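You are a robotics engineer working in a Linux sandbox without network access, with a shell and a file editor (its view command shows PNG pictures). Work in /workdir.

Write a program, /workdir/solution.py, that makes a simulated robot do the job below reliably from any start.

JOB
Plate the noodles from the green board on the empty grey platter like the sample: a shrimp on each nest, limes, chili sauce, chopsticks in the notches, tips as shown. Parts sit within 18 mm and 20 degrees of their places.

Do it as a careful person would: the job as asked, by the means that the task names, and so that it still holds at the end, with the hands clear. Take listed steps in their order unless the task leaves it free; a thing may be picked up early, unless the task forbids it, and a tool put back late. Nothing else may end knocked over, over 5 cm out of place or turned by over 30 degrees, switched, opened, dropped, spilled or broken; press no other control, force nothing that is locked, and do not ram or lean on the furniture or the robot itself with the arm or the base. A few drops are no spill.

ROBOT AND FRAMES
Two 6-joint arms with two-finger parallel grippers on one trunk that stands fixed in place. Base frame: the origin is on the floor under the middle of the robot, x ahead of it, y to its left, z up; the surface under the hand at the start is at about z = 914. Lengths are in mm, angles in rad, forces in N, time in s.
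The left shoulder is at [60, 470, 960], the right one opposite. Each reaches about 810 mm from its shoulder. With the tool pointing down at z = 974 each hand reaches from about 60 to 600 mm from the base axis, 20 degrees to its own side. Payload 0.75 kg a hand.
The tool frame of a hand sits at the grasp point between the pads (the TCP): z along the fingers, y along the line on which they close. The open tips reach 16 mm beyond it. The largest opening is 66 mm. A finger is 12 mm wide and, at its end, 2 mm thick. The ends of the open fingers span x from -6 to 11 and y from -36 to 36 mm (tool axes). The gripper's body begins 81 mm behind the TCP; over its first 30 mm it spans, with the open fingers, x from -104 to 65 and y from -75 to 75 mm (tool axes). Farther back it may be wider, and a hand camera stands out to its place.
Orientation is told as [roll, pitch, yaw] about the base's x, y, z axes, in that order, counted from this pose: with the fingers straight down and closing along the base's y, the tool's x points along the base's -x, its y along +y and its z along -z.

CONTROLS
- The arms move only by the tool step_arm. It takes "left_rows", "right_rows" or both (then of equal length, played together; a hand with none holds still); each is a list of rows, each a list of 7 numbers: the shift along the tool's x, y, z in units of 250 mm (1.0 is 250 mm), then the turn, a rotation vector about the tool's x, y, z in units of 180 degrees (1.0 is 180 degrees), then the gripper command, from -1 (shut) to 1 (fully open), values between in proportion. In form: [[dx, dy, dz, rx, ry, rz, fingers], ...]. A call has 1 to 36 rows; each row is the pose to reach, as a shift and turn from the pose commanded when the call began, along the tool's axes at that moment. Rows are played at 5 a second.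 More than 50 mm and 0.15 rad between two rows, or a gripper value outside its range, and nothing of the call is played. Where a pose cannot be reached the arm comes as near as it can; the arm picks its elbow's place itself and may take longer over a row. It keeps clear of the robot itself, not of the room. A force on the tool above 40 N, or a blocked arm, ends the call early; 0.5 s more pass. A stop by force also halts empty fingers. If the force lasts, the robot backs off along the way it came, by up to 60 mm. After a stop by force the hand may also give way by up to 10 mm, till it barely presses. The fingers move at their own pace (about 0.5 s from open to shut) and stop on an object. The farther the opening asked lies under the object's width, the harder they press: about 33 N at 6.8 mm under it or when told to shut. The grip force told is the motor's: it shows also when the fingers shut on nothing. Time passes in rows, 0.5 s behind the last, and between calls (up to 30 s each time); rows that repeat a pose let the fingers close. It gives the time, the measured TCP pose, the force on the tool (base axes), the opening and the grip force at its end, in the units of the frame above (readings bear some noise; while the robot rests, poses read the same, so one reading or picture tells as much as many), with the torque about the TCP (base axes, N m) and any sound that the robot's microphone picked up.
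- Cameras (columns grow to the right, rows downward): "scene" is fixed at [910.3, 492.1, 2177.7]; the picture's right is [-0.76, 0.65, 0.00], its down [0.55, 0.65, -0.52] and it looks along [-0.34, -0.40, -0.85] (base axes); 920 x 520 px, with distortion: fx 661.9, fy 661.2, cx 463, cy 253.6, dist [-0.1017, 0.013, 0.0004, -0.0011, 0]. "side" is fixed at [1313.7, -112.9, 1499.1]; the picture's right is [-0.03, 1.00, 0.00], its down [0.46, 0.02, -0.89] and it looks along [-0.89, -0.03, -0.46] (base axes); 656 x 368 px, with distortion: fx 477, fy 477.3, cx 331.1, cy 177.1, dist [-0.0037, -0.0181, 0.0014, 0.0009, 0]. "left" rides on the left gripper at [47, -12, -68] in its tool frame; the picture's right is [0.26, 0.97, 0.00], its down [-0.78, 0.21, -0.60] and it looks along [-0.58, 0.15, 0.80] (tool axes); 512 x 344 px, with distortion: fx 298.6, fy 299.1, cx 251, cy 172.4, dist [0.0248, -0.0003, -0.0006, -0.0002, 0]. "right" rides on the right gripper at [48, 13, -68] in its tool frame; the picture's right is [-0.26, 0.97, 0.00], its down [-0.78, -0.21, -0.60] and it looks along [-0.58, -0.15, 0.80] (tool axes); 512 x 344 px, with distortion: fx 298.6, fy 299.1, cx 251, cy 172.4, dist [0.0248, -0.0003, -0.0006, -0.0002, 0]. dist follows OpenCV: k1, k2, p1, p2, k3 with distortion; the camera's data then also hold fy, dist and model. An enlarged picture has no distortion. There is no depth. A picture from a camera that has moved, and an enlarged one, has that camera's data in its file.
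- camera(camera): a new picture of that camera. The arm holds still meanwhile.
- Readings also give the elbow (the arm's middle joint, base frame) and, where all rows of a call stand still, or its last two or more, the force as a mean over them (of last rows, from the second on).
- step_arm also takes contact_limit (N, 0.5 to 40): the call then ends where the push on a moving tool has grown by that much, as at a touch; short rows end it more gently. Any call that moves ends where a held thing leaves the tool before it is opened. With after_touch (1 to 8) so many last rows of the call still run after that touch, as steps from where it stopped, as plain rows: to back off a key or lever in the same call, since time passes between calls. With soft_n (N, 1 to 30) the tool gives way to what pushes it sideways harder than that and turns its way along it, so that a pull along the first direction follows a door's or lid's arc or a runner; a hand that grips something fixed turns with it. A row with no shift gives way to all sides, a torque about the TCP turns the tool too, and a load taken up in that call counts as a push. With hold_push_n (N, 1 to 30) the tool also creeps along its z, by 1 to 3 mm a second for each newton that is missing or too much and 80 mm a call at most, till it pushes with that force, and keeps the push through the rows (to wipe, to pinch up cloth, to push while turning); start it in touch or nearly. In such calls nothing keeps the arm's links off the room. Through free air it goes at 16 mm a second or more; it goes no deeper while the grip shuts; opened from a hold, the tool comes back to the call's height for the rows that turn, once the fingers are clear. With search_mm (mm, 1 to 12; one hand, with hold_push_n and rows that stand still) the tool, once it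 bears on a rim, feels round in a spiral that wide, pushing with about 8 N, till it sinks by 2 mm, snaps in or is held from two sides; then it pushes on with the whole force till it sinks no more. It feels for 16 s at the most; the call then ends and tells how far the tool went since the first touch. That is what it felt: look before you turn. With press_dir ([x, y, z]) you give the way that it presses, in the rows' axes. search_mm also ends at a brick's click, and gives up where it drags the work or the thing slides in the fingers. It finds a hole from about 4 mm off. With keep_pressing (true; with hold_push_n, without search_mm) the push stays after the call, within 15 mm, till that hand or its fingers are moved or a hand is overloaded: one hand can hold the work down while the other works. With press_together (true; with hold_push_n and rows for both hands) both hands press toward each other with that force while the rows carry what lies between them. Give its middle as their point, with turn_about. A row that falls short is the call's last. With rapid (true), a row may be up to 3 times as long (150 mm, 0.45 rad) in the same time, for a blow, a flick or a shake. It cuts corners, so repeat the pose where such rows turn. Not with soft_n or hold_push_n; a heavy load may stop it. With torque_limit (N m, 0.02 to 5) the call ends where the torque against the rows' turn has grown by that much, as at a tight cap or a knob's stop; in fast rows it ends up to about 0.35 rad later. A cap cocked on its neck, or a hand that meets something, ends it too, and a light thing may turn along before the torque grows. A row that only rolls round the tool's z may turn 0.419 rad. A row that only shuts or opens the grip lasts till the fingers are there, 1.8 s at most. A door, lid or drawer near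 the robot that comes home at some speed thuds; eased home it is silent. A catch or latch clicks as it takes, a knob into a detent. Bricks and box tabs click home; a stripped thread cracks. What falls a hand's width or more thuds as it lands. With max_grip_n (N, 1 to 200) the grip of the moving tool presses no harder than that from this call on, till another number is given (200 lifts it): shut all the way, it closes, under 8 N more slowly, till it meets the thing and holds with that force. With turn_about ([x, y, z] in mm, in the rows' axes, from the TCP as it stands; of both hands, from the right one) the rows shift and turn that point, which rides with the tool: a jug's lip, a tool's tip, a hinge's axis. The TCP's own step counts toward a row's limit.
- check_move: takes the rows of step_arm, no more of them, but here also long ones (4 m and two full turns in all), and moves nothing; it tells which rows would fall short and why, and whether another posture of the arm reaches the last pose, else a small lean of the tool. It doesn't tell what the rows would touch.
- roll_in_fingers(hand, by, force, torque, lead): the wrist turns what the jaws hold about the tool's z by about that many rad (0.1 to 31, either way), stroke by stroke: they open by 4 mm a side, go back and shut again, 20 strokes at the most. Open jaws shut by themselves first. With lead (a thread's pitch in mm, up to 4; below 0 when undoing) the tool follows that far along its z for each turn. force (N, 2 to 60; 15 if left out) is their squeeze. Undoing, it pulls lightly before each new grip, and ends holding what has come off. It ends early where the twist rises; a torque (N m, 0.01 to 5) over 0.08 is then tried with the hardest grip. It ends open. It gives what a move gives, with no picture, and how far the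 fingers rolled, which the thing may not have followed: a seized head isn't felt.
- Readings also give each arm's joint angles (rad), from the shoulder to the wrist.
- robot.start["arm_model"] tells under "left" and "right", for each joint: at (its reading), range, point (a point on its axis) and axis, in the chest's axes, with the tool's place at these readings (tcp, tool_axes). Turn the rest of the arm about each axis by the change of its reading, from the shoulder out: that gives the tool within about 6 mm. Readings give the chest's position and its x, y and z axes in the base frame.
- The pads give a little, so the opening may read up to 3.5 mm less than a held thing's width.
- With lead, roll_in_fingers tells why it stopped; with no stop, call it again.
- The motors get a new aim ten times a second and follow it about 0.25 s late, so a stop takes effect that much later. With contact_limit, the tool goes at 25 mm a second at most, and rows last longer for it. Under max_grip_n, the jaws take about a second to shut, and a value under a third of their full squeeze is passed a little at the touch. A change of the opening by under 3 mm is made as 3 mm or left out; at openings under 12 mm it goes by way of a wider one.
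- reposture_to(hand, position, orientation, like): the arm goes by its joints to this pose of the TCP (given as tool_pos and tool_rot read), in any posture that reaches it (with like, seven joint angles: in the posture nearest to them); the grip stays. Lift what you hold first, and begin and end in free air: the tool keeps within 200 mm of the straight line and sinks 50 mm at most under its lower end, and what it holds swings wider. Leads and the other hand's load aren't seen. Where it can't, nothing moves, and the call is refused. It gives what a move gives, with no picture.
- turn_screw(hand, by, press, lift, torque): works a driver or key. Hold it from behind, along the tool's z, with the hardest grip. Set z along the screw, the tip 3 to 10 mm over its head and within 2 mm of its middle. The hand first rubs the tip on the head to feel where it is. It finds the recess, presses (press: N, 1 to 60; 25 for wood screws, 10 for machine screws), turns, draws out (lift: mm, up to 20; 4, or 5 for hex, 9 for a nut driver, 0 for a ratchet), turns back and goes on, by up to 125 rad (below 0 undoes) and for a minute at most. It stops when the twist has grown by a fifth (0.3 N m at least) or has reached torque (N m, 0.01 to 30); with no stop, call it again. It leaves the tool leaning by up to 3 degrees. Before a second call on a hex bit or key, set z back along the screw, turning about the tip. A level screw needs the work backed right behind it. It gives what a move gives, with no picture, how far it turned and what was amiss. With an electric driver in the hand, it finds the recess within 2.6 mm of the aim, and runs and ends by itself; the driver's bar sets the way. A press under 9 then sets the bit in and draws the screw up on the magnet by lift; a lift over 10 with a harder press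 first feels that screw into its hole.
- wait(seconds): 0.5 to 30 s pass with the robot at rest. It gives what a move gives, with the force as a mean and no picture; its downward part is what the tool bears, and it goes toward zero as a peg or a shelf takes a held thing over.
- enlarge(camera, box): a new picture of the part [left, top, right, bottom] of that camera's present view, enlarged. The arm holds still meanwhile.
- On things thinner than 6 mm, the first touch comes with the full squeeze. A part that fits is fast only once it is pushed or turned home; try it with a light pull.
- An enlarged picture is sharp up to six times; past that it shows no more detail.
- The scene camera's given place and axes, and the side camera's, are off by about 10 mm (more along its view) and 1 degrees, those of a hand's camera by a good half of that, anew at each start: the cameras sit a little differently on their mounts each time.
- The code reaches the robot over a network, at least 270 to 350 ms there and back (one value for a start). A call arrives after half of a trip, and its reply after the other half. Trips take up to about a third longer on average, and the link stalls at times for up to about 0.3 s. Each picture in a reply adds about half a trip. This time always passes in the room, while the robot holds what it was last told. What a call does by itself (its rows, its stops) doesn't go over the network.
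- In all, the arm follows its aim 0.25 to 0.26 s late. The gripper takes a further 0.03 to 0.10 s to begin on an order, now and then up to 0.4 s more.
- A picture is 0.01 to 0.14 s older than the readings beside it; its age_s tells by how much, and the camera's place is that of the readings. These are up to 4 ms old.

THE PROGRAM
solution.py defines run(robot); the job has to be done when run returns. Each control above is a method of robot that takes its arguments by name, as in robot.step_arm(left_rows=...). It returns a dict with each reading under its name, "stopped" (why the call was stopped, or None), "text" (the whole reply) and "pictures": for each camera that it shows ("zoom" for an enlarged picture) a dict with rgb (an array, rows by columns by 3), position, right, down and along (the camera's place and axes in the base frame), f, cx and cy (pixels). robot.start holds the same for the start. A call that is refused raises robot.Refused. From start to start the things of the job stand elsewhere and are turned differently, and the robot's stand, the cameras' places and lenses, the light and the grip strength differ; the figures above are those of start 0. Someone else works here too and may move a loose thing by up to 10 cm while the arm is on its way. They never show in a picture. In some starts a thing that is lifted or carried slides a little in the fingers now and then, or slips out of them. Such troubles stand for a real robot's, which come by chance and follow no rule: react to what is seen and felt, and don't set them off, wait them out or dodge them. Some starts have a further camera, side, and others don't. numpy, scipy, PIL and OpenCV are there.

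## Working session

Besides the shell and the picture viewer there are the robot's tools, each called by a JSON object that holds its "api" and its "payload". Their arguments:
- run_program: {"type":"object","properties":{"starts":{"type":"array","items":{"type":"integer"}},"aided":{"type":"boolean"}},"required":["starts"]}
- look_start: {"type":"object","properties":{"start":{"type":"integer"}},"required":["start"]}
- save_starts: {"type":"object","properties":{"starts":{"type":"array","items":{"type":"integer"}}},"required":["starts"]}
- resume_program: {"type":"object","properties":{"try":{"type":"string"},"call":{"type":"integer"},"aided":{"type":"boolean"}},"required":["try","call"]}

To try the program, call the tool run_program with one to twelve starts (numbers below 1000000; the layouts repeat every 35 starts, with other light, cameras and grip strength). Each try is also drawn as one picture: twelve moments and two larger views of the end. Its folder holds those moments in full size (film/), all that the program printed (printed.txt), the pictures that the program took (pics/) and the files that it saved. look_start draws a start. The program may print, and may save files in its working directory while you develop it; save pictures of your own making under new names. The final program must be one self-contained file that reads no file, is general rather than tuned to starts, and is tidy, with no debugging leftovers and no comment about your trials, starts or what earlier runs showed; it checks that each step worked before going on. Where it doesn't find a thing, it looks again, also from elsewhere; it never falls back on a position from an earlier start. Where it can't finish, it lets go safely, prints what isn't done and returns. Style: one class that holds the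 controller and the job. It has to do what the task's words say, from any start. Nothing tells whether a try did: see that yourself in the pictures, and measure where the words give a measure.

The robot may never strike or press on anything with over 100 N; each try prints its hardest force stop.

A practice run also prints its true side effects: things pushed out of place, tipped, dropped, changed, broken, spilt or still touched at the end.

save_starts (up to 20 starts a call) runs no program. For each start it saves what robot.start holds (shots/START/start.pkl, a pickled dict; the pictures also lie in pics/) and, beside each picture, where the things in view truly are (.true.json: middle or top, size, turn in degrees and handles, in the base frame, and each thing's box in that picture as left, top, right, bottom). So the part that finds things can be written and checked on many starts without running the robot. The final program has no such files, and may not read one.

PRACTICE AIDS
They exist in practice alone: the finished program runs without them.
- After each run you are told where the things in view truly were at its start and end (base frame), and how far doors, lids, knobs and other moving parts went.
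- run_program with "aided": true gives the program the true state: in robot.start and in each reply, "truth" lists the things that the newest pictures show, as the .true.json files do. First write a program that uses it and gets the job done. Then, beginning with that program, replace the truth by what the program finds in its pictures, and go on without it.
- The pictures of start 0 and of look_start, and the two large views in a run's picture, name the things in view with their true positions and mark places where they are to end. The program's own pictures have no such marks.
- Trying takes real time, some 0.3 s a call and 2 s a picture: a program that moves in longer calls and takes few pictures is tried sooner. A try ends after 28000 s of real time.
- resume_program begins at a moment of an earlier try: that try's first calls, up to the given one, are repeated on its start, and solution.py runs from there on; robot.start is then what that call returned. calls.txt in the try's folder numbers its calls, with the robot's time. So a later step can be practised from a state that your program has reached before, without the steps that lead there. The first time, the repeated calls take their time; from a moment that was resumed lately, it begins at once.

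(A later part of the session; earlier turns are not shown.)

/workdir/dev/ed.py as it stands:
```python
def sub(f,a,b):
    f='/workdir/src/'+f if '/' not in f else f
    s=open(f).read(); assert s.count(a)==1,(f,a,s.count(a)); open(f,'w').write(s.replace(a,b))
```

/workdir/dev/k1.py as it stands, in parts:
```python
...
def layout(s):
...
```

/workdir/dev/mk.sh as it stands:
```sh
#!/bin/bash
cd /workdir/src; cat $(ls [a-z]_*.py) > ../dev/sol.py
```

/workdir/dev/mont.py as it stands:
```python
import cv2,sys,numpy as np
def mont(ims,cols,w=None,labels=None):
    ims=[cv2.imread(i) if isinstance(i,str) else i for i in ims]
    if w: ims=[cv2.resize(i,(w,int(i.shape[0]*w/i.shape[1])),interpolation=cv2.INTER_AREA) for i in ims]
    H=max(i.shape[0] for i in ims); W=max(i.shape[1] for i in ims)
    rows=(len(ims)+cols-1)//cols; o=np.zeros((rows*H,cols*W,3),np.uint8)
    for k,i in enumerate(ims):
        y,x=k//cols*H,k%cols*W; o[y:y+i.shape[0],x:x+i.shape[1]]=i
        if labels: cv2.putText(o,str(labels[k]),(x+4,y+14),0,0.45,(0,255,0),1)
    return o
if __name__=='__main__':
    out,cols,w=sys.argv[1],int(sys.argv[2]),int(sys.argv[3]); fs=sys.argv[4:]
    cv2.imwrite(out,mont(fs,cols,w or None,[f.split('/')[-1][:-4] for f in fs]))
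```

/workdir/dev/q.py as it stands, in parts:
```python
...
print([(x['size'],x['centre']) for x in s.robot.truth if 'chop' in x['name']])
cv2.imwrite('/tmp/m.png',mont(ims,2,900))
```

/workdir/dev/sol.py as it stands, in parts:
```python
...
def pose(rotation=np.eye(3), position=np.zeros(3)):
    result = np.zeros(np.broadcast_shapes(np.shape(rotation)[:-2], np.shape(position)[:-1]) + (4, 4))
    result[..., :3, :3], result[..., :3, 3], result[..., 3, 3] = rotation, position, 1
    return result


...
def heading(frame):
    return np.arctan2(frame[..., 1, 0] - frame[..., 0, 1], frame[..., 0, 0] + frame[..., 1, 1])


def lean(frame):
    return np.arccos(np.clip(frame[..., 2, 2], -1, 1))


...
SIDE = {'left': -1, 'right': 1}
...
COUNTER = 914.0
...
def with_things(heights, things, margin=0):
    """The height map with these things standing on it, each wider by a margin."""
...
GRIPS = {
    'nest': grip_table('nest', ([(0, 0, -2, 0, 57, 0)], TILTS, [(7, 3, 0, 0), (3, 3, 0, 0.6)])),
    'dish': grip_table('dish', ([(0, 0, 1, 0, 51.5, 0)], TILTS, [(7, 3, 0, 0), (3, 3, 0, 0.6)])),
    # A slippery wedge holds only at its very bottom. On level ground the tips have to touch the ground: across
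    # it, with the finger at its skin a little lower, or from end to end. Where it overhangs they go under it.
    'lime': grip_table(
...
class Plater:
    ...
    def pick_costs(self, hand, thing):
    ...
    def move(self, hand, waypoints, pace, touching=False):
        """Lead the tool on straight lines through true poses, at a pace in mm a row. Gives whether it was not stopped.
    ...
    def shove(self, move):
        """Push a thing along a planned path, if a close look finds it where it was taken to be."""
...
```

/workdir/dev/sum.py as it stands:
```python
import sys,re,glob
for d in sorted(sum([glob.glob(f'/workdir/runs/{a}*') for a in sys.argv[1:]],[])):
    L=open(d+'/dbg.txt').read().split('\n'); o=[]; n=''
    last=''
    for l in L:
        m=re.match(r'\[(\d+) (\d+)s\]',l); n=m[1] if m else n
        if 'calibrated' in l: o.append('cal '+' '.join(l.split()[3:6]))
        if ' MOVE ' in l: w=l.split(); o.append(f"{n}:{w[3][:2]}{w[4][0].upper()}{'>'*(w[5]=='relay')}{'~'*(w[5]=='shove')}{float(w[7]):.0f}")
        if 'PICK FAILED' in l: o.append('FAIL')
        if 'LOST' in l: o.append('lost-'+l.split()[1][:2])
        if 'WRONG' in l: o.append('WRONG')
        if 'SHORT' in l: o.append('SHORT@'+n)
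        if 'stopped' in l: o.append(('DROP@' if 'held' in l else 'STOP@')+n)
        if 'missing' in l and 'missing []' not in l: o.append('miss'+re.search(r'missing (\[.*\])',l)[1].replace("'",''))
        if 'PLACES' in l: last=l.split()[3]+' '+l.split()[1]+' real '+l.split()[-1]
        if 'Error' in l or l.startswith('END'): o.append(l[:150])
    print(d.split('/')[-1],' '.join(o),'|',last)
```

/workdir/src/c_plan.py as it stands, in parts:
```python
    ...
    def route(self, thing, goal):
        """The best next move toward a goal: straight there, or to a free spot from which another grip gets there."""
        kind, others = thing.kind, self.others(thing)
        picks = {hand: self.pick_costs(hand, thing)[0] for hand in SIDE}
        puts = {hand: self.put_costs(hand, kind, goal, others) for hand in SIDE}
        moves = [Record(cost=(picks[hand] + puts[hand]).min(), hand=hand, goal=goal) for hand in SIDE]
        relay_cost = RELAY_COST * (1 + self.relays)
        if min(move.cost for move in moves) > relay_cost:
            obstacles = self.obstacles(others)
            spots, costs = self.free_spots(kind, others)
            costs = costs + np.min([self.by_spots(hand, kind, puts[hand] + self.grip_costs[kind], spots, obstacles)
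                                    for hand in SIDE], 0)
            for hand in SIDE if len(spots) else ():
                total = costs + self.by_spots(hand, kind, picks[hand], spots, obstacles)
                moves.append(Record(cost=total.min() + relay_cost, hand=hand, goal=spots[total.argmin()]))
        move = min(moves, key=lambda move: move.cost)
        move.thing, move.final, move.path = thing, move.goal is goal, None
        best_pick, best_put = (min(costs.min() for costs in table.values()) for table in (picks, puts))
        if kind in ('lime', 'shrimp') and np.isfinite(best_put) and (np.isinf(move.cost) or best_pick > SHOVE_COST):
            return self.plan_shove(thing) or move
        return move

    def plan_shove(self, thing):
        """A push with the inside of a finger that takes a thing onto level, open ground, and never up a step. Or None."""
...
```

```bash
cd /workdir/dev; export OMP_NUM_THREADS=1; cat k2.py; cat > k3.py <<'E'
from k1 import *
import sys
# top view of layouts with the lime costs
ims=[]
for s in map(int,sys.argv[1:]):
    P=layout(s); H=with_things(P.ground,P.things); im=cv2.applyColorMap(np.clip((H-COUNTER)*6,0,255).astype(np.uint8),cv2.COLORMAP_TURBO); im[P.room<0]//=3
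    for t in P.things:
        if t.kind=='lime':
            Q=layout(s); Q.things=[x for x in P.things if x.kind in('lime','dish','stick')]
            c={h:Q.pick_costs(h,t)[0] for h in SIDE}; print(s,t.pose[:3,3],f'lean {np.degrees(lean(t.pose)):.0f} yaw {np.degrees(heading(t.pose)):.0f}',{h:(round(v.min(),1),GRIPS['lime'].widths[v.argmin()],round(GRIPS['lime'].heights[v.argmin()],1)) for h,v in c.items()})
    ims.append(cv2.rotate(im[250:1000,50:550],cv2.ROTATE_90_COUNTERCLOCKWISE)); cv2.putText(ims[-1],str(s),(10,30),0,1,(255,255,255),2)
from mont import mont
cv2.imwrite('/tmp/m.png',mont(ims,2))
E
python k3.py 2 11 23 4 | sed 's/np.float64//g'
```

```text
from k1 import *
for s in map(int,sys.argv[1:]):
    try: P=layout(s)
    except IndexError: continue
    pl=P.places(); done=[]
    o=[]
    for p in pl:
        if p.kind=='shrimp':
            n=[t for t in done if t.kind=='nest']
        o.append(f"{p.kind[:2]}{P.ease(p,[t for t in done if t.kind=='nest' and np.linalg.norm((t.pose-p.pose)[:2,3])<5]):.1f}"); done.append(Record(kind=p.kind,pose=p.pose))
    print(s,P.state[SLOT['platter']][:2].round(),round(np.degrees(P.state[SLOT['platter']][2])),' '.join(o))
2 [614.   64.  934.4] lean 0 yaw 104 {'left': ((17.6), (21.5), (1.3)), 'right': ((inf), (21.5), (1.3))}
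2 [508.  110.  934.4] lean 0 yaw 0 {'left': ((0.1), (21.5), (1.3)), 'right': ((inf), (21.5), (1.3))}
11 [389.   75.  934.4] lean 0 yaw 92 {'left': ((0.1), (21.5), (1.3)), 'right': ((0.7), (21.5), (1.3))}
11 [547.   13.  930.1] lean 16 yaw 112 {'left': ((16.9), (21.5), (1.3)), 'right': ((inf), (21.5), (1.3))}
23 [580.   51.  924.4] lean 0 yaw 95 {'left': ((inf), (21.5), (1.3)), 'right': ((inf), (21.5), (1.3))}
23 [430.  109.  934.4] lean 0 yaw -86 {'left': ((0.1), (21.5), (1.3)), 'right': ((5.2), (21.5), (1.3))}
4 [531.   11.  929.7] lean 39 yaw -15 {'left': ((inf), (21.5), (1.3)), 'right': ((inf), (21.5), (1.3))}
4 [459.   20.  934.4] lean 0 yaw -15 {'left': ((0.3), (21.5), (1.3)), 'right': ((1.3), (52.0), (-4.0))}
```

View /tmp/m.png

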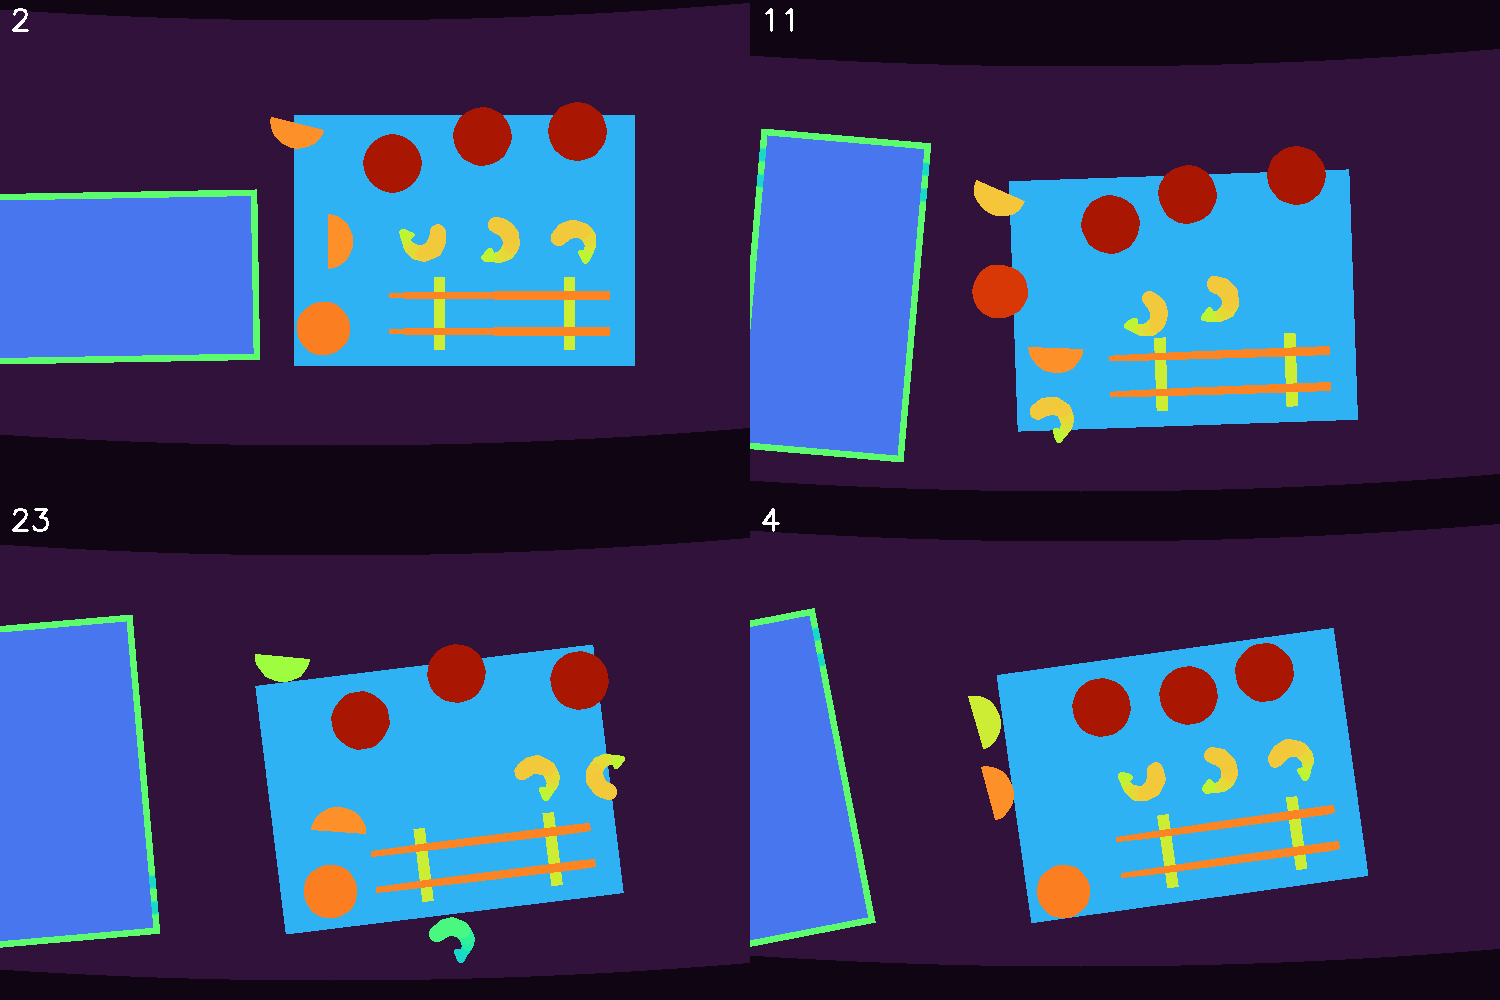

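```bash
cd /workdir/dev; export OMP_NUM_THREADS=1; python - <<'E'
from ed import sub
sub('c_plan.py','''            return self.plan_shove(thing) or move
        return move
''','''            shove = self.plan_shove(thing)
            if shove and (np.isinf(move.cost) or shove.cost < best_pick):
                return shove
        return move
''')
E
./mk.sh; python -c "import harness"; cat ../solution.py; rm -rf ../src_v3; cp -r ../src ../src_v3; df -h /workdir | tail -1
```

```text
import sys; sys.path.insert(0,'/workdir/dev')
from harness import run
/dev/vda        252G   12G   70G  15% /
```

{"api": "run_program", "payload": {"starts": [253,261,264,277,247,268,259,263,269,274], "aided": true}}

```text
start 253: the program ran to its end; ended at 1339 s after 525 calls; force stops 0; side effects: none; picture: runs/024_start253/film.png
truly, at the start (base frame, mm): oblong platter middle [486.0, -209.0, 923.0], turned 10.0 degrees; noodle nest middle [500.0, 329.0, 939.0], turned -82.0 degrees; noodle nest middle [556.0, 259.0, 939.0], turned 105.0 degrees; noodle nest middle [524.0, 154.0, 939.0], turned -82.0 degrees; jumbo shrimp middle [421.0, 352.0, 931.0], turned 99.0 degrees; jumbo shrimp middle [432.0, 249.0, 931.0], turned -12.0 degrees; jumbo shrimp middle [333.0, 79.0, 931.0], turned -80.0 degrees; lime wedge middle [559.0, 348.0, 929.0], turned -85.0 degrees; lime wedge middle [523.0, 75.0, 934.0], turned -153.0 degrees; chili sauce dish middle [407.0, 93.0, 935.0], turned 93.0 degrees; red chopstick middle [378.0, 241.0, 942.0], turned -172.0 degrees; red chopstick middle [342.0, 236.0, 942.0], turned -172.0 degrees; garnish board middle [437.0, 214.0, 926.0], turned -82.0 degrees
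truly, at the end (base frame, mm): oblong platter middle [486.0, -209.0, 923.0], turned 10.0 degrees; noodle nest middle [363.0, -195.0, 935.0], turned 144.0 degrees; noodle nest middle [510.0, -169.0, 935.0], turned 43.0 degrees; noodle nest middle [438.0, -182.0, 935.0], turned -129.0 degrees; jumbo shrimp middle [440.0, -182.0, 957.0], turned 31.0 degrees; jumbo shrimp middle [362.0, -196.0, 957.0], turned 33.0 degrees; jumbo shrimp middle [513.0, -168.0, 957.0], turned 26.0 degrees; lime wedge middle [457.0, -257.0, 930.0], turned 7.0 degrees; lime wedge middle [382.0, -268.0, 930.0], turned 11.0 degrees; chili sauce dish middle [535.0, -245.0, 931.0], turned 150.0 degrees; red chopstick middle [593.0, -195.0, 931.0], turned 10.0 degrees; red chopstick middle [620.0, -189.0, 931.0], turned 10.0 degrees; sample dish middle [468.0, -551.0, 966.0], turned -86.0 degrees
empty: []

start 261: the program ran to its end; ended at 1240 s after 502 calls; force stops 0; side effects: none; picture: runs/024_start261/film.png
truly, at the start (base frame, mm): oblong platter middle [526.0, -71.0, 923.0], turned -165.0 degrees; noodle nest middle [457.0, 483.0, 935.0], turned -115.0 degrees; noodle nest middle [562.0, 340.0, 939.0], turned -76.0 degrees; noodle nest middle [547.0, 175.0, 939.0], turned -2.0 degrees; jumbo shrimp middle [457.0, 406.0, 931.0], turned -88.0 degrees; jumbo shrimp middle [471.0, 246.0, 931.0], turned 6.0 degrees; jumbo shrimp middle [579.0, 257.0, 931.0], turned 116.0 degrees; lime wedge middle [536.0, 403.0, 934.0], turned -176.0 degrees; lime wedge middle [464.0, 172.0, 934.0], turned 2.0 degrees; chili sauce dish middle [373.0, 169.0, 935.0], turned -155.0 degrees; red chopstick middle [405.0, 329.0, 942.0], turned -178.0 degrees; red chopstick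 middle [369.0, 328.0, 942.0], turned -178.0 degrees; garnish board middle [461.0, 296.0, 926.0], turned -88.0 degrees
truly, at the end (base frame, mm): oblong platter middle [526.0, -71.0, 923.0], turned -165.0 degrees; noodle nest middle [575.0, -97.0, 935.0], turned -15.0 degrees; noodle nest middle [640.0, -83.0, 935.0], turned -116.0 degrees; noodle nest middle [504.0, -114.0, 935.0], turned -48.0 degrees; jumbo shrimp middle [641.0, -80.0, 957.0], turned -125.0 degrees; jumbo shrimp middle [576.0, -98.0, 957.0], turned -134.0 degrees; jumbo shrimp middle [506.0, -113.0, 957.0], turned -130.0 degrees; lime wedge middle [617.0, 1.0, 930.0], turned -161.0 degrees; lime wedge middle [551.0, -26.0, 930.0], turned -162.0 degrees; chili sauce dish middle [476.0, -43.0, 931.0], turned -164.0 degrees; red chopstick middle [421.0, -97.0, 931.0], turned -165.0 degrees; red chopstick middle [395.0, -102.0, 931.0], turned -165.0 degrees
empty: ['shrimp']

start 264: the program did not end by itself; ended at 120 s after 38 calls; force stops 0; side effects: none; picture: runs/024_start264/film.png
truly, at the start (base frame, mm): oblong platter middle [503.0, -152.0, 923.0], turned -82.0 degrees; noodle nest middle [634.0, 367.0, 935.0], turned 53.0 degrees; noodle nest middle [572.0, 272.0, 939.0], turned -88.0 degrees; noodle nest middle [576.0, 184.0, 939.0], turned -88.0 degrees; jumbo shrimp middle [529.0, 381.0, 931.0], turned 92.0 degrees; jumbo shrimp middle [493.0, 287.0, 931.0], turned -18.0 degrees; jumbo shrimp middle [496.0, 212.0, 931.0], turned 52.0 degrees; lime wedge middle [617.0, 112.0, 934.0], turned -88.0 degrees; lime wedge middle [500.0, 128.0, 934.0], turned 2.0 degrees; chili sauce dish middle [365.0, 85.0, 932.0], turned -171.0 degrees; red chopstick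 middle [438.0, 285.0, 942.0], turned -178.0 degrees; red chopstick middle [402.0, 284.0, 942.0], turned -178.0 degrees
truly, at the end (base frame, mm): oblong platter middle [503.0, -152.0, 923.0], turned -82.0 degrees; noodle nest middle [634.0, 367.0, 935.0], turned 53.0 degrees; noodle nest middle [572.0, 272.0, 939.0], turned -88.0 degrees; noodle nest middle [576.0, 184.0, 939.0], turned -88.0 degrees; jumbo shrimp middle [529.0, 381.0, 931.0], turned 92.0 degrees; jumbo shrimp middle [493.0, 287.0, 931.0], turned -18.0 degrees; jumbo shrimp middle [496.0, 212.0, 931.0], turned 52.0 degrees; lime wedge middle [617.0, 112.0, 934.0], turned -88.0 degrees; lime wedge middle [500.0, 128.0, 934.0], turned 2.0 degrees; chili sauce dish middle [365.0, 85.0, 932.0], turned -171.0 degrees; red chopstick middle [438.0, 285.0, 942.0], turned -178.0 degrees; red chopstick middle [402.0, 284.0, 942.0], turned -178.0 degrees; sample dish middle [577.0, -535.0, 966.0], turned -101.0 degrees

start 277: the program ran to its end; ended at 1064 s after 411 calls; force stops 0; side effects: none; picture: runs/024_start277/film.png
truly, at the start (base frame, mm): oblong platter middle [454.0, -185.0, 923.0], turned 152.0 degrees; noodle nest middle [577.0, 294.0, 939.0], turned -107.0 degrees; noodle nest middle [551.0, 210.0, 939.0], turned -107.0 degrees; noodle nest middle [513.0, 54.0, 939.0], turned 143.0 degrees; jumbo shrimp middle [503.0, 322.0, 931.0], turned -107.0 degrees; jumbo shrimp middle [482.0, 250.0, 931.0], turned -37.0 degrees; jumbo shrimp middle [460.0, 178.0, 931.0], turned 33.0 degrees; lime wedge middle [319.0, 202.0, 931.0], turned -158.0 degrees; lime wedge middle [400.0, 112.0, 934.0], turned 99.0 degrees; chili sauce dish middle [545.0, 133.0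, 935.0], turned -94.0 degrees; red chopstick middle [429.0, 266.0, 942.0], turned 163.0 degrees; red chopstick middle [395.0, 276.0, 942.0], turned 163.0 degrees; garnish board middle [471.0, 216.0, 926.0], turned -107.0 degrees
truly, at the end (base frame, mm): oblong platter middle [454.0, -185.0, 923.0], turned 152.0 degrees; noodle nest middle [540.0, -270.0, 935.0], turned 178.0 degrees; noodle nest middle [475.0, -236.0, 935.0], turned 177.0 degrees; noodle nest middle [408.0, -203.0, 935.0], turned 128.0 degrees; jumbo shrimp middle [541.0, -267.0, 957.0], turned 178.0 degrees; jumbo shrimp middle [476.0, -233.0, 957.0], turned 175.0 degrees; jumbo shrimp middle [410.0, -202.0, 957.0], turned 176.0 degrees; lime wedge middle [510.0, -166.0, 930.0], turned 149.0 degrees; lime wedge middle [575.0, -202.0, 930.0], turned 153.0 degrees; chili sauce dish middle [438.0, -131.0, 931.0], turned -145.0 degrees; red chopstick middle [361.0, -133.0, 931.0], turned 153.0 degrees; red chopstick middle [337.0, -121.0, 931.0], turned 152.0 degrees; sample dish middle [432.0, -567.0, 966.0], turned -97.0 degrees
empty: []

start 247: the program ran to its end; ended at 1116 s after 424 calls; force stops 0; side effects: none; picture: runs/024_start247/film.png
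truly, at the start (base frame, mm): oblong platter middle [472.0, -132.0, 923.0], turned -91.0 degrees; noodle nest middle [618.0, 347.0, 939.0], turned 116.0 degrees; noodle nest middle [613.0, 252.0, 939.0], turned -114.0 degrees; noodle nest middle [586.0, 163.0, 939.0], turned -90.0 degrees; jumbo shrimp middle [509.0, 344.0, 931.0], turned -90.0 degrees; jumbo shrimp middle [509.0, 269.0, 931.0], turned -20.0 degrees; jumbo shrimp middle [509.0, 194.0, 931.0], turned 50.0 degrees; lime wedge middle [614.0, 64.0, 934.0], turned 104.0 degrees; lime wedge middle [508.0, 110.0, 934.0], turned 0.0 degrees; chili sauce dish middle [421.0, 93.0, 935.0], turned 150.0 degrees; red chopstick middle [454.0, 269.0, 942.0], turned 180.0 degrees; red chopstick middle [418.0, 269.0, 942.0], turned 180.0 degrees
truly, at the end (base frame, mm): oblong platter middle [472.0, -132.0, 923.0], turned -91.0 degrees; noodle nest middle [509.0, -16.0, 935.0], turned 73.0 degrees; noodle nest middle [507.0, -92.0, 935.0], turned -120.0 degrees; noodle nest middle [506.0, -165.0, 935.0], turned -122.0 degrees; jumbo shrimp middle [511.0, -16.0, 957.0], turned -70.0 degrees; jumbo shrimp middle [508.0, -90.0, 957.0], turned -68.0 degrees; jumbo shrimp middle [507.0, -164.0, 957.0], turned -66.0 degrees; lime wedge middle [433.0, -89.0, 930.0], turned -87.0 degrees; lime wedge middle [434.0, -19.0, 930.0], turned -93.0 degrees; chili sauce dish middle [431.0, -171.0, 931.0], turned 132.0 degrees; red chopstick middle [466.0, -265.0, 931.0], turned -91.0 degrees; red chopstick middle [472.0, -239.0, 931.0], turned -91.0 degrees; sample dish middle [532.0, -517.0, 966.0], turned -70.0 degrees
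empty: []

start 268: the program ran to its end; ended at 1307 s after 466 calls; force stops 0; side effects: none; picture: runs/024_start268/film.png
truly, at the start (base frame, mm): oblong platter middle [468.0, -169.0, 923.0], turned 175.0 degrees; noodle nest middle [569.0, 349.0, 939.0], turned 172.0 degrees; noodle nest middle [576.0, 226.0, 939.0], turned 21.0 degrees; noodle nest middle [529.0, 130.0, 939.0], turned -97.0 degrees; jumbo shrimp middle [473.0, 376.0, 931.0], turned 162.0 degrees; jumbo shrimp middle [473.0, 307.0, 931.0], turned -81.0 degrees; jumbo shrimp middle [311.0, 222.0, 921.0], turned -82.0 degrees; lime wedge middle [580.0, 51.0, 924.0], turned 95.0 degrees; lime wedge middle [430.0, 109.0, 934.0], turned -86.0 degrees; chili sauce dish middle [358.0, 100.0, 935.0], turned -174.0 degrees; red chopstick middle [409.0, 250.0, 942.0], turned 173.0 degrees; red chopstick middle [373.0, 255.0, 942.0], turned 173.0 degrees; garnish board middle [460.0, 209.0, 926.0], turned -97.0 degrees
truly, at the end (base frame, mm): oblong platter middle [468.0, -169.0, 923.0], turned 175.0 degrees; noodle nest middle [437.0, -200.0, 935.0], turned 98.0 degrees; noodle nest middle [581.0, -214.0, 935.0], turned -117.0 degrees; noodle nest middle [507.0, -208.0, 935.0], turned -145.0 degrees; jumbo shrimp middle [507.0, -206.0, 957.0], turned -158.0 degrees; jumbo shrimp middle [581.0, -211.0, 957.0], turned -171.0 degrees; jumbo shrimp middle [437.0, -198.0, 957.0], turned -157.0 degrees; lime wedge middle [514.0, -130.0, 930.0], turned 171.0 degrees; lime wedge middle [587.0, -137.0, 930.0], turned 179.0 degrees; chili sauce dish middle [432.0, -125.0, 931.0], turned -166.0 degrees; red chopstick middle [336.0, -156.0, 931.0], turned 175.0 degrees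; red chopstick middle [361.0, -158.0, 931.0], turned 175.0 degrees; sample dish middle [487.0, -496.0, 966.0], turned -91.0 degrees
empty: []

start 259: the program ran to its end; ended at 1212 s after 491 calls; force stops 0; side effects: none; picture: runs/024_start259/film.png
truly, at the start (base frame, mm): oblong platter middle [513.0, -92.0, 923.0], turned -165.0 degrees; noodle nest middle [521.0, 464.0, 939.0], turned -57.0 degrees; noodle nest middle [571.0, 377.0, 937.0], turned -3.0 degrees; noodle nest middle [568.0, 275.0, 939.0], turned 180.0 degrees; jumbo shrimp middle [431.0, 436.0, 931.0], turned -83.0 degrees; jumbo shrimp middle [463.0, 274.0, 931.0], turned 80.0 degrees; jumbo shrimp middle [463.0, 194.0, 931.0], turned 81.0 degrees; lime wedge middle [529.0, 170.0, 934.0], turned -57.0 degrees; lime wedge middle [317.0, 211.0, 931.0], turned 3.0 degrees; chili sauce dish middle [373.0, 132.0, 931.0], turned -147.0 degrees; red chopstick middle [385.0, 355.0, 942.0], turned -173.0 degrees; red chopstick middle [349.0, 351.0, 942.0], turned -173.0 degrees; garnish board middle [444.0, 327.0, 926.0], turned -83.0 degrees
truly, at the end (base frame, mm): oblong platter middle [513.0, -92.0, 923.0], turned -165.0 degrees; noodle nest middle [625.0, -103.0, 935.0], turned -102.0 degrees; noodle nest middle [494.0, -134.0, 935.0], turned -107.0 degrees; noodle nest middle [563.0, -118.0, 935.0], turned 133.0 degrees; jumbo shrimp middle [628.0, -99.0, 957.0], turned -135.0 degrees; jumbo shrimp middle [562.0, -118.0, 957.0], turned -137.0 degrees; jumbo shrimp middle [494.0, -134.0, 957.0], turned -140.0 degrees; lime wedge middle [604.0, -28.0, 930.0], turned -171.0 degrees; lime wedge middle [538.0, -45.0, 930.0], turned -161.0 degrees; chili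 sauce dish middle [462.0, -63.0, 931.0], turned -119.0 degrees; red chopstick middle [407.0, -118.0, 931.0], turned -165.0 degrees; red chopstick middle [383.0, -125.0, 931.0], turned -164.0 degrees; sample dish middle [461.0, -482.0, 966.0], turned -92.0 degrees
empty: []

start 263: the program ran to its end; ended at 1314 s after 527 calls; force stops 0; side effects: none; picture: runs/024_start263/film.png
truly, at the start (base frame, mm): oblong platter middle [441.0, -87.0, 923.0], turned -26.0 degrees; noodle nest middle [573.0, 457.0, 939.0], turned -25.0 degrees; noodle nest middle [553.0, 369.0, 939.0], turned 85.0 degrees; noodle nest middle [568.0, 272.0, 939.0], turned 168.0 degrees; jumbo shrimp middle [478.0, 496.0, 931.0], turned 135.0 degrees; jumbo shrimp middle [454.0, 397.0, 931.0], turned -21.0 degrees; jumbo shrimp middle [453.0, 322.0, 931.0], turned 49.0 degrees; lime wedge middle [572.0, 190.0, 934.0], turned -171.0 degrees; lime wedge middle [466.0, 183.0, 932.0], turned -16.0 degrees; chili sauce dish middle [338.0, 208.0, 935.0], turned 19.0 degrees; red chopstick middle [399.0, 398.0, 942.0], turned 179.0 degrees; red chopstick middle [363.0, 398.0, 942.0], turned 179.0 degrees; sample dish middle [457.0, -433.0, 966.0], turned -96.0 degrees; garnish board middle [453.0, 362.0, 926.0], turned -91.0 degrees
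truly, at the end (base frame, mm): oblong platter middle [441.0, -87.0, 923.0], turned -26.0 degrees; noodle nest middle [484.0, -68.0, 935.0], turned -3.0 degrees; noodle nest middle [417.0, -37.0, 935.0], turned 45.0 degrees; noodle nest middle [351.0, -4.0, 935.0], turned 129.0 degrees; jumbo shrimp middle [484.0, -67.0, 957.0], turned -3.0 degrees; jumbo shrimp middle [352.0, -8.0, 957.0], turned -5.0 degrees; jumbo shrimp middle [417.0, -39.0, 957.0], turned 2.0 degrees; lime wedge middle [386.0, -105.0, 930.0], turned -25.0 degrees; lime wedge middle [322.0, -75.0, 930.0], turned -26.0 degrees; chili sauce dish middle [459.0, -141.0, 931.0], turned -152.0 degrees; red chopstick middle [560.0, -151.0, 931.0], turned -26.0 degrees; red chopstick middle [535.0, -139.0, 931.0], turned -27.0 degrees; sample dish middle [457.0, -433.0, 966.0], turned -96.0 degrees; garnish board middle [453.0, 362.0, 926.0], turned -91.0 degrees
empty: []

start 269: the program ran to its end; ended at 1126 s after 442 calls; force stops 0; side effects: none; picture: runs/024_start269/film.png
truly, at the start (base frame, mm): oblong platter middle [468.0, -74.0, 923.0], turned 170.0 degrees; noodle nest middle [586.0, 391.0, 935.0], turned -47.0 degrees; noodle nest middle [537.0, 275.0, 939.0], turned 84.0 degrees; noodle nest middle [585.0, 175.0, 935.0], turned 8.0 degrees; jumbo shrimp middle [472.0, 353.0, 931.0], turned 134.0 degrees; jumbo shrimp middle [445.0, 280.0, 931.0], turned -20.0 degrees; jumbo shrimp middle [484.0, 194.0, 931.0], turned -98.0 degrees; lime wedge middle [304.0, 274.0, 930.0], turned 21.0 degrees; lime wedge middle [511.0, 76.0, 934.0], turned -8.0 degrees; chili sauce dish middle [305.0, 168.0, 931.0], turned -81.0 degrees; red chopstick middle [390.0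, 280.0, 942.0], turned 180.0 degrees; red chopstick middle [354.0, 280.0, 942.0], turned 180.0 degrees; garnish board middle [445.0, 245.0, 926.0], turned -90.0 degrees
truly, at the end (base frame, mm): oblong platter middle [467.0, -73.0, 923.0], turned 170.0 degrees; noodle nest middle [503.0, -114.0, 935.0], turned -91.0 degrees; noodle nest middle [576.0, -126.0, 935.0], turned 74.0 degrees; noodle nest middle [429.0, -101.0, 935.0], turned -49.0 degrees; jumbo shrimp middle [432.0, -96.0, 957.0], turned -167.0 degrees; jumbo shrimp middle [501.0, -108.0, 957.0], turned -175.0 degrees; jumbo shrimp middle [578.0, -118.0, 957.0], turned -173.0 degrees; lime wedge middle [516.0, -40.0, 930.0], turned 169.0 degrees; lime wedge middle [581.0, -56.0, 930.0], turned 175.0 degrees; chili sauce dish middle [435.0, -25.0, 931.0], turned 42.0 degrees; red chopstick middle [362.0, -50.0, 931.0], turned 170.0 degrees; red chopstick middle [336.0, -47.0, 931.0], turned 170.0 degrees; sample dish middle [498.0, -423.0, 966.0], turned -101.0 degrees
empty: []

start 274: the program ran to its end; ended at 1177 s after 467 calls; force stops 0; side effects: none; picture: runs/024_start274/film.png
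truly, at the start (base frame, mm): oblong platter middle [376.0, -168.0, 923.0], turned -91.0 degrees; noodle nest middle [508.0, 379.0, 935.0], turned 2.0 degrees; noodle nest middle [508.0, 214.0, 939.0], turned 125.0 degrees; noodle nest middle [549.0, 117.0, 939.0], turned -55.0 degrees; jumbo shrimp middle [448.0, 305.0, 931.0], turned -89.0 degrees; jumbo shrimp middle [516.0, 298.0, 931.0], turned 168.0 degrees; jumbo shrimp middle [311.0, 339.0, 928.0], turned 169.0 degrees; lime wedge middle [554.0, 30.0, 934.0], turned 144.0 degrees; lime wedge middle [307.0, 219.0, 928.0], turned 98.0 degrees; chili sauce dish middle [309.0, 70.0, 931.0], turned -103.0 degrees; red chopstick middle [394.0, 230.0, 942.0], turned -179.0 degrees; red chopstick middle [358.0, 229.0, 942.0], turned -179.0 degrees; garnish board middle [449.0, 195.0, 926.0], turned -89.0 degrees
truly, at the end (base frame, mm): oblong platter middle [376.0, -168.0, 923.0], turned -91.0 degrees; noodle nest middle [412.0, -53.0, 935.0], turned -137.0 degrees; noodle nest middle [410.0, -128.0, 935.0], turned 95.0 degrees; noodle nest middle [410.0, -201.0, 935.0], turned -25.0 degrees; jumbo shrimp middle [411.0, -56.0, 957.0], turned -74.0 degrees; jumbo shrimp middle [413.0, -126.0, 957.0], turned -62.0 degrees; jumbo shrimp middle [411.0, -199.0, 957.0], turned -67.0 degrees; lime wedge middle [334.0, -127.0, 930.0], turned -90.0 degrees; lime wedge middle [338.0, -57.0, 930.0], turned -91.0 degrees; chili sauce dish middle [334.0, -209.0, 931.0], turned 165.0 degrees; red chopstick middle [367.0, -301.0, 931.0], turned -91.0 degrees; red chopstick middle [374.0, -275.0, 931.0], turned -91.0 degrees; sample dish middle [444.0, -581.0, 966.0], turned -104.0 degrees
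empty: []
```

```bash
cd /workdir/runs; cat 024_start264/printed.txt | tail -5; tail -3 024_start264/dbg.txt | cut -c1-200; tail -3 024_start264/calls.txt | cut -c1-200; dmesg 2>/dev/null | tail -3; free -m; cd ../dev; python sum.py 024 | cut -c1-400
```

```text
[37 116s]    move r 42 to [ 250. -700. 1140.] err [-2.7  1.4 -2.7] 0.8 up -2.2 w 66.0 0.0   
[37 116s] calibrated True vote 2.4 p10 b8 p10 b8 p9 b8 b8 p9 b6 b8 b7 b8 p10 b6 p9 b5 p9 b9 p9 b4 p10 p9 p8 p10 b5 gauge [-3.5  0.7] edge [313.5 307.5 301.5] [-1.2  0.1 -0.1  4.8  0.3 -2.4] [ 0.4 -0.1
[38 116s]   see scene p10 b8 
36 108.5 s camera
37 115.6 s step_arm
38 120.1 s enlarge
               total        used        free      shared  buff/cache   available
Mem:            3984         402        3144          13         688        3582
Swap:              0           0           0
024_start247 cal True vote -2.2 41:neL2 59:neL>4 lost-ne FAIL 64:neL>3 83:neR0 101:neL>3 118:neR0 136:shL>5 154:shR2 173:shL>3 191:shR1 208:shL>3 227:shR0 244:liL2 265:liL>21 284:liR0 305:diR2 324:stL>4 345:stR1 364:stL>3 385:stR0 405:stR0 END [] | xxxxxxxxxxx 1112s] real 1370s
024_start253 cal True vote 3.0 39:neL>3 58:neR0 79:neL>3 98:neR0 lost-ne FAIL 105:neR0 124:neL>3 141:neR0 160:shR2 180:shL>3 198:shR0 220:shL>3 237:shR0 255:liL>4 FAIL 271:liL>5 294:liR0 312:liL~8 324:liL>5 DROP@330 FAIL 335:liL~7 346:liL>7 WRONG FAIL 353:liL~7 364:liL>8 386:liR0 DROP@397 FAIL 404:liR2 426:diR2 447:stL>5 467:stR1 486:stL>4 505:stR1 END [] | xxxxxxxxxxx 1336s] real 1564s
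024_start259 cal True vote -3.1 39:neL>6 60:neR4 82:neL>4 104:neR1 130:neR2 155:neL>3 175:neR0 194:shL>10 212:shR8 233:shL>6 250:shR4 271:shL>3 290:shR1 310:liL>10 330:liR7 353:liL>6 375:liR2 400:liR2 426:diL1 446:stL3 469:stL3 END [] | xxxxxxxxxxx 1209s] real 1497s
024_start261 cal True vote -2.5 39:neL>7 58:neR5 lost-ne FAIL 64:neR5 83:neL>4 105:neR2 125:neR2 148:neL>3 165:neR0 182:shL>14 201:shR11 222:shR12 245:shR13 266:shL>8 284:shR5 304:shL>4 322:shR1 342:liL7 369:liL>6 390:liR3 415:liR4 439:diL2 457:stL2 477:stL2 END ['shrimp'] | xxxxx-xxxxx 1225s] real 1475s
024_start263 cal True vote 2.9 39:neL>3 66:neR0 85:neL1 111:neL0 132:shL3 151:shL1 170:shL0 190:liL~8 202:liL>4 222:liL1 242:liL~9 253:liL>8 274:liL>9 295:liR2 FAIL 302:liL>11 324:liL~13 337:liL>13 lost-li 366:liL>16 387:liR2 408:diL>4 425:diR2 446:stL>6 465:stR2 486:stL>5 507:stR2 END [] | xxxxxxxxxxx 1311s] real 1551s
024_start264 cal True vote 2.4 | 
024_start268 cal True vote -3.4 39:neL>3 60:neR0 83:neL>3 102:neR0 119:neL>3 137:neR0 154:shL>5 173:shR3 191:shL>3 212:shR0 230:shL>3 251:shR0 272:liL>4 298:liR1 DROP@309 FAIL 315:liR2 339:liL~21 352:liL>10 376:liR2 400:diR1 425:stL3 446:stL4 END [] | xxxxxxxxxxx 1302s] real 1573s
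024_start269 cal True vote -3.5 39:neL>4 57:neR2 74:neL>2 94:neR0 114:neL2 131:shL>6 149:shR4 171:shL>3 188:shR1 207:shL>3 227:shR0 244:liL>9 266:liR6 288:liR6 312:liL>10 FAIL 317:liL~11 328:liL>4 347:liR2 DROP@359 FAIL 364:liR4 387:diL1 407:stL1 425:stL1 END [] | xxxxxxxxxxx 1123s] real 1386s
024_start274 cal True vote -2.3 39:neL1 58:neL>3 77:neR1 96:neL>4 119:neR0 138:shL>3 157:shR1 177:shL>3 197:shR1 217:shL>4 FAIL 222:shL~9 234:shL>3 252:shR0 272:liR>7 294:liR0 317:liL~10 322:liL>4 346:liR1 369:diR0 WRONG 387:stL>6 407:stR2 428:stL>5 447:stR2 END [] | xxxxxxxxxxx 1174s] real 1418s
024_start277 cal True vote -2.6 41:neL>3 59:neR0 76:neL>3 94:neR0 112:neR3 130:shL>3 147:shR0 166:shL>3 184:shR0 203:shL>3 220:shR0 237:liL>3 257:liR0 278:liL>6 FAIL 283:liL~9 294:liL>3 315:liR0 336:diL>3 354:diR0 374:stL3 394:stL4 END [] | xxxxxxxxxxx 1060s] real 1302s
```

```bash
cd /workdir/runs; grep -E "MOVE|PLACES|FAILED|shrimp|left the|END" 024_start261/dbg.txt | cut -c1-170 | sed -n '8,90p'
```

```text
[61 198s] PICK FAILED
[64 206s] PLACES ----------- missing [] real 372s
[64 206s] MOVE nest right final cost 4.6 [473.6  57.9 929. ] lean 0 -> [638.7 -76.7 935. ] err [-0.1  0.1  0. ] yaw 0 tilt 0/0
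[83 250s] PLACES --x-------- missing [] real 420s
[83 250s] MOVE nest left relay cost 4.4 [451.4 485.3 935.6] lean 16 -> [435. -45. 935.] err [ 0.7 -0.4  0.6] yaw 0 tilt 16/16
[105 297s] PLACES --x-------- missing [] real 478s
[105 297s] MOVE nest right final cost 1.7 [433.6 -43.3 935. ] lean 0 -> [573.8 -92.  935. ] err [ 1.2 -0.9  0. ] yaw 0 tilt 0/0
[125 342s] PLACES --x-------- missing [] real 529s
[125 342s] MOVE nest right final cost 2.3 [435.3 -41.9 935. ] lean 0 -> [573.7 -92.  935. ] err [0.1 1.4 0. ] yaw 0 tilt 0/0
[148 403s] PLACES -xx-------- missing [] real 593s
[148 403s] MOVE nest left relay cost 3.2 [544.3 179.6 939. ] lean 0 -> [435. -45. 935.] err [ 0.4  0.9 -0. ] yaw 0 tilt 0/0
[165 443s] PLACES -xx-------- missing [] real 638s
[165 443s] MOVE nest right final cost 0.3 [434.5 -45.4 935. ] lean 0 -> [ 504.  -110.4  935. ] err [ 1.4 -1.2  0. ] yaw 0 tilt 0/0
[182 482s] PLACES xxx-------- missing [] real 684s
[182 482s] MOVE shrimp left relay cost 13.9 [453.8 410.2 931.6] lean 0 -> [405.   75.  921.6] err [2.5 1.2 0.6] yaw -1 tilt 0/0
        upd shrimp [453.2 410.9 931.6] by 0.8/1 m0.88 e0.93 err [2.6 2.  0.6] yaw -0 tilt 0/0
[192 508s]   held shrimp shift(tool) [ 0.9 -2.4  1. ] turn [-9.   0.6  1.5] m0.84 e0.35 err [-0.3 -0.6  1.1] yaw -1 tilt 9/0
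        upd shrimp [406.6  76.7 921.6] by 1.2/2 m0.90 e0.60 err [0.4 0.9 0.6] yaw -3 tilt 0/0
[201 524s] PLACES xxx-------- missing [] real 731s
[201 524s] MOVE shrimp right final cost 11.3 [406.3  76.4 921.6] lean 0 -> [638.8 -77.9 957.6] err [0.2 0.7 0.6] yaw -3 tilt 0/0
        upd shrimp [404.1  75.  921.6] by 2.5/3 m0.88 e0.51 err [-2.1 -0.4  0.6] yaw -7 tilt 0/0
[211 554s]   held shrimp shift(tool) [-2.6 -0.2  3. ] turn [-6.2  4.3 -4.3] m0.38 e0.35 err [ 1.2 -1.6 -0.4] yaw -0 tilt 22/22
        upd shrimp [404.9  75.7 921.6] by 3.3/6 m0.83 e0.60 err [-2.4  0.4  0.6] yaw -7 tilt 0/0
        upd shrimp [408.3  75.3 921.6] by 3.3/2 m0.91 e0.59 err [ 1.  -0.1  0.6] yaw -5 tilt 0/0
[222 577s] PLACES xxx-------- missing [] real 787s
[222 577s] MOVE shrimp right final cost 12.3 [408.3  75.3 921.6] lean 0 -> [638.9 -78.2 957.6] err [ 1.  -0.1  0.6] yaw -5 tilt 0/0
        upd shrimp [408.2  75.4 921.6] by 0.0/0 m0.93 e0.31 err [0.9 0.  0.6] yaw -5 tilt 0/0
[232 607s]   held shrimp shift(tool) [ 3.2  2.6 -3.3] turn [-14.6   4.1  -7.9] m0.49 e0.26 err [-3.4  3.1  0.7] yaw 11 tilt 25/21
        upd shrimp [405.5  74.7 921.6] by 3.5/20 m0.82 e0.58 err [-2.8 -0.5  0.6] yaw -10 tilt 0/0
        upd shrimp [408.5  74.7 921.6] by 2.9/4 m0.90 e0.58 err [ 0.2 -0.6  0.6] yaw -6 tilt 0/0
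[245 633s] PLACES xxx-------- missing [] real 844s
[245 633s] MOVE shrimp right final cost 13.3 [408.5  74.7 921.6] lean 0 -> [638.9 -78.3 957.6] err [ 0.2 -0.6  0.6] yaw -6 tilt 0/0
        upd shrimp [408.   75.8 921.6] by 1.4/2 m0.88 e0.60 err [-0.6  0.4  0.6] yaw -4 tilt 0/0
[255 667s]   held shrimp shift(tool) [0.1 0.2 0.7] turn [-0.7  1.4 -2.2] m0.51 e0.61 err [ 0.4 -0.2  0.3] yaw -4 tilt 21/22
        upd shrimp [639.5 -76.9 957.6] by 2.4/6 m0.55 e0.69 err [ 0.1 -1.1  0.6] yaw -4 tilt 0/0
[266 688s] PLACES xxx-------- missing [] real 894s
[266 688s] MOVE shrimp left relay cost 7.6 [466.7 249.6 931.6] lean 0 -> [405.   45.  921.6] err [-0.2  0.5  0.6] yaw 1 tilt 0/0
        upd shrimp [466.2 251.1 931.6] by 0.8/0 m0.90 e0.95 err [-0.6  1.7  0.6] yaw 0 tilt 0/0
[276 715s]   held shrimp shift(tool) [-0.2  0.9  0.5] turn [-0.5 -2.1  5.8] m0.81 e0.59 err [-0.1  1.5  1.2] yaw -5 tilt 2/0
        upd shrimp [404.3  44.9 921.6] by 0.8/4 m0.94 e0.77 err [-0.3  1.4  0.6] yaw -2 tilt 0/0
[284 730s] PLACES xxx-------- missing [] real 946s
[284 730s] MOVE shrimp right final cost 4.9 [404.3  45.5 921.6] lean 0 -> [572.9 -93.3 957.6] err [-0.3  2.1  0.6] yaw -2 tilt 0/0
        upd shrimp [404.7  43.7 921.6] by 1.8/1 m1.09 e0.43 err [-0.   0.3  0.6] yaw -3 tilt 0/0
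[294 761s]   held shrimp shift(tool) [0.4 1.  0.8] turn [-0.   3.1 -0.8] m0.63 e0.52 err [-0.3  0.6 -0.3] yaw -3 tilt 10/11
        upd shrimp [572.5 -93.  957.6] by 2.0/0 m0.66 e0.44 err [-2.6  1.1  0.6] yaw -6 tilt 0/0
        upd shrimp [575.5 -95.3 957.6] by 3.8/3 m0.88 e0.73 err [ 0.4 -1.1  0.6] yaw -3 tilt 0/0
[304 778s] PLACES xxx-x------ missing [] real 1001s
[304 778s] MOVE shrimp left relay cost 4.3 [574.9 259.7 931.6] lean 0 -> [405.   45.  921.6] err [-0.2 -1.2  0.6] yaw -1 tilt 0/0
        upd shrimp [574.7 260.9 931.6] by 1.2/1 m0.83 e0.77 err [-0.6 -0.   0.6] yaw 0 tilt 0/0
[314 807s]   held shrimp shift(tool) [ 0.2  1.4 -0. ] turn [-1.9 -3.5  8.5] m0.76 e0.56 err [-0.3  1.1  1.4] yaw -10 tilt 5/1
        upd shrimp [404.2  45.8 921.6] by 1.4/5 m0.87 e0.74 err [0.6 1.6 0.6] yaw -4 tilt 0/0
[322 822s] PLACES xxx-x------ missing [] real 1052s
[322 822s] MOVE shrimp right final cost 1.4 [404.5  46.1 921.6] lean 0 -> [ 503.5 -110.8  957.6] err [0.8 1.9 0.6] yaw -5 tilt 0/0
        upd shrimp [404.1  43.9 921.6] by 2.3/0 m1.05 e0.45 err [ 0.4 -0.3  0.6] yaw -5 tilt 0/0
[333 855s]   held shrimp shift(tool) [-0.6 -0.3 -1.1] turn [-1.7 -3.5  6.3] m0.64 e0.45 err [-0.6 -0.2 -1.6] yaw -9 tilt 6/0
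        upd shrimp [ 504.4 -110.3  957.6] by 1.0/2 m0.79 e0.65 err [-0.5 -0.2  0.6] yaw -8 tilt 0/0
[342 871s] PLACES xxxxx------ missing [] real 1104s
[342 871s] MOVE lime left final cost 7.1 [531.6 407.3 934.4] lean 0 -> [615.2   7.7 930.4] err [0.7 1.  0.4] yaw -1 tilt 0/0
[369 926s] PLACES xxxxx--x--- missing [] real 1162s
[369 926s] MOVE lime left relay cost 5.8 [460.7 174.2 934.4] lean 0 -> [375.   60.  924.4] err [ 0.3 -0.3  0.4] yaw -0 tilt 0/0
[390 970s] PLACES xxxxx--x--- missing [] real 1212s
[390 970s] MOVE lime right final cost 3.0 [375.9  59.8 924.4] lean 0 -> [547.8 -21.4 930.4] err [-0.7  0.7  0.4] yaw 0 tilt 0/0
[415 1027s] PLACES xxxxx--x--- missing [] real 1267s
[415 1027s] MOVE lime right final cost 3.8 [379.2  58.2 924.4] lean 0 -> [547.8 -21.3 930.4] err [-0.3  0.1  0.4] yaw 0 tilt 0/0
[439 1094s] PLACES xxxxx-xx--- missing [] real 1330s
[439 1094s] MOVE dish left final cost 1.7 [369.7 172.2 935. ] lean 0 -> [475.4 -39.1 931. ] err [ 0.1  1.1 -0. ] yaw 0 tilt 0/0
[457 1135s] PLACES xxxxx-xxx-- missing [] real 1374s
[457 1135s] MOVE stick left final cost 2.2 [364.7 330.6 942. ] lean 0 -> [394.8 -99.9 931. ] err [ 0.   0.1 -0. ] yaw -0 tilt 0/0
[477 1181s] PLACES xxxxx-xxx-x missing [] real 1415s
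[477 1181s] MOVE stick left final cost 2.1 [400.6 332.1 942. ] lean 0 -> [419.7 -93.  931. ] err [ 0.1  0.4 -0. ] yaw -0 tilt 0/0
[496 1225s] PLACES xxxxx-xxxxx missing [] real 1454s
[498 1225s] PLACES xxxxx-xxxxx missing [] real 1461s
[500 1225s] PLACES xxxxx-xxxxx missing [] real 1468s
[502 1225s] PLACES xxxxx-xxxxx missing [] real 1475s
END ['shrimp']
```

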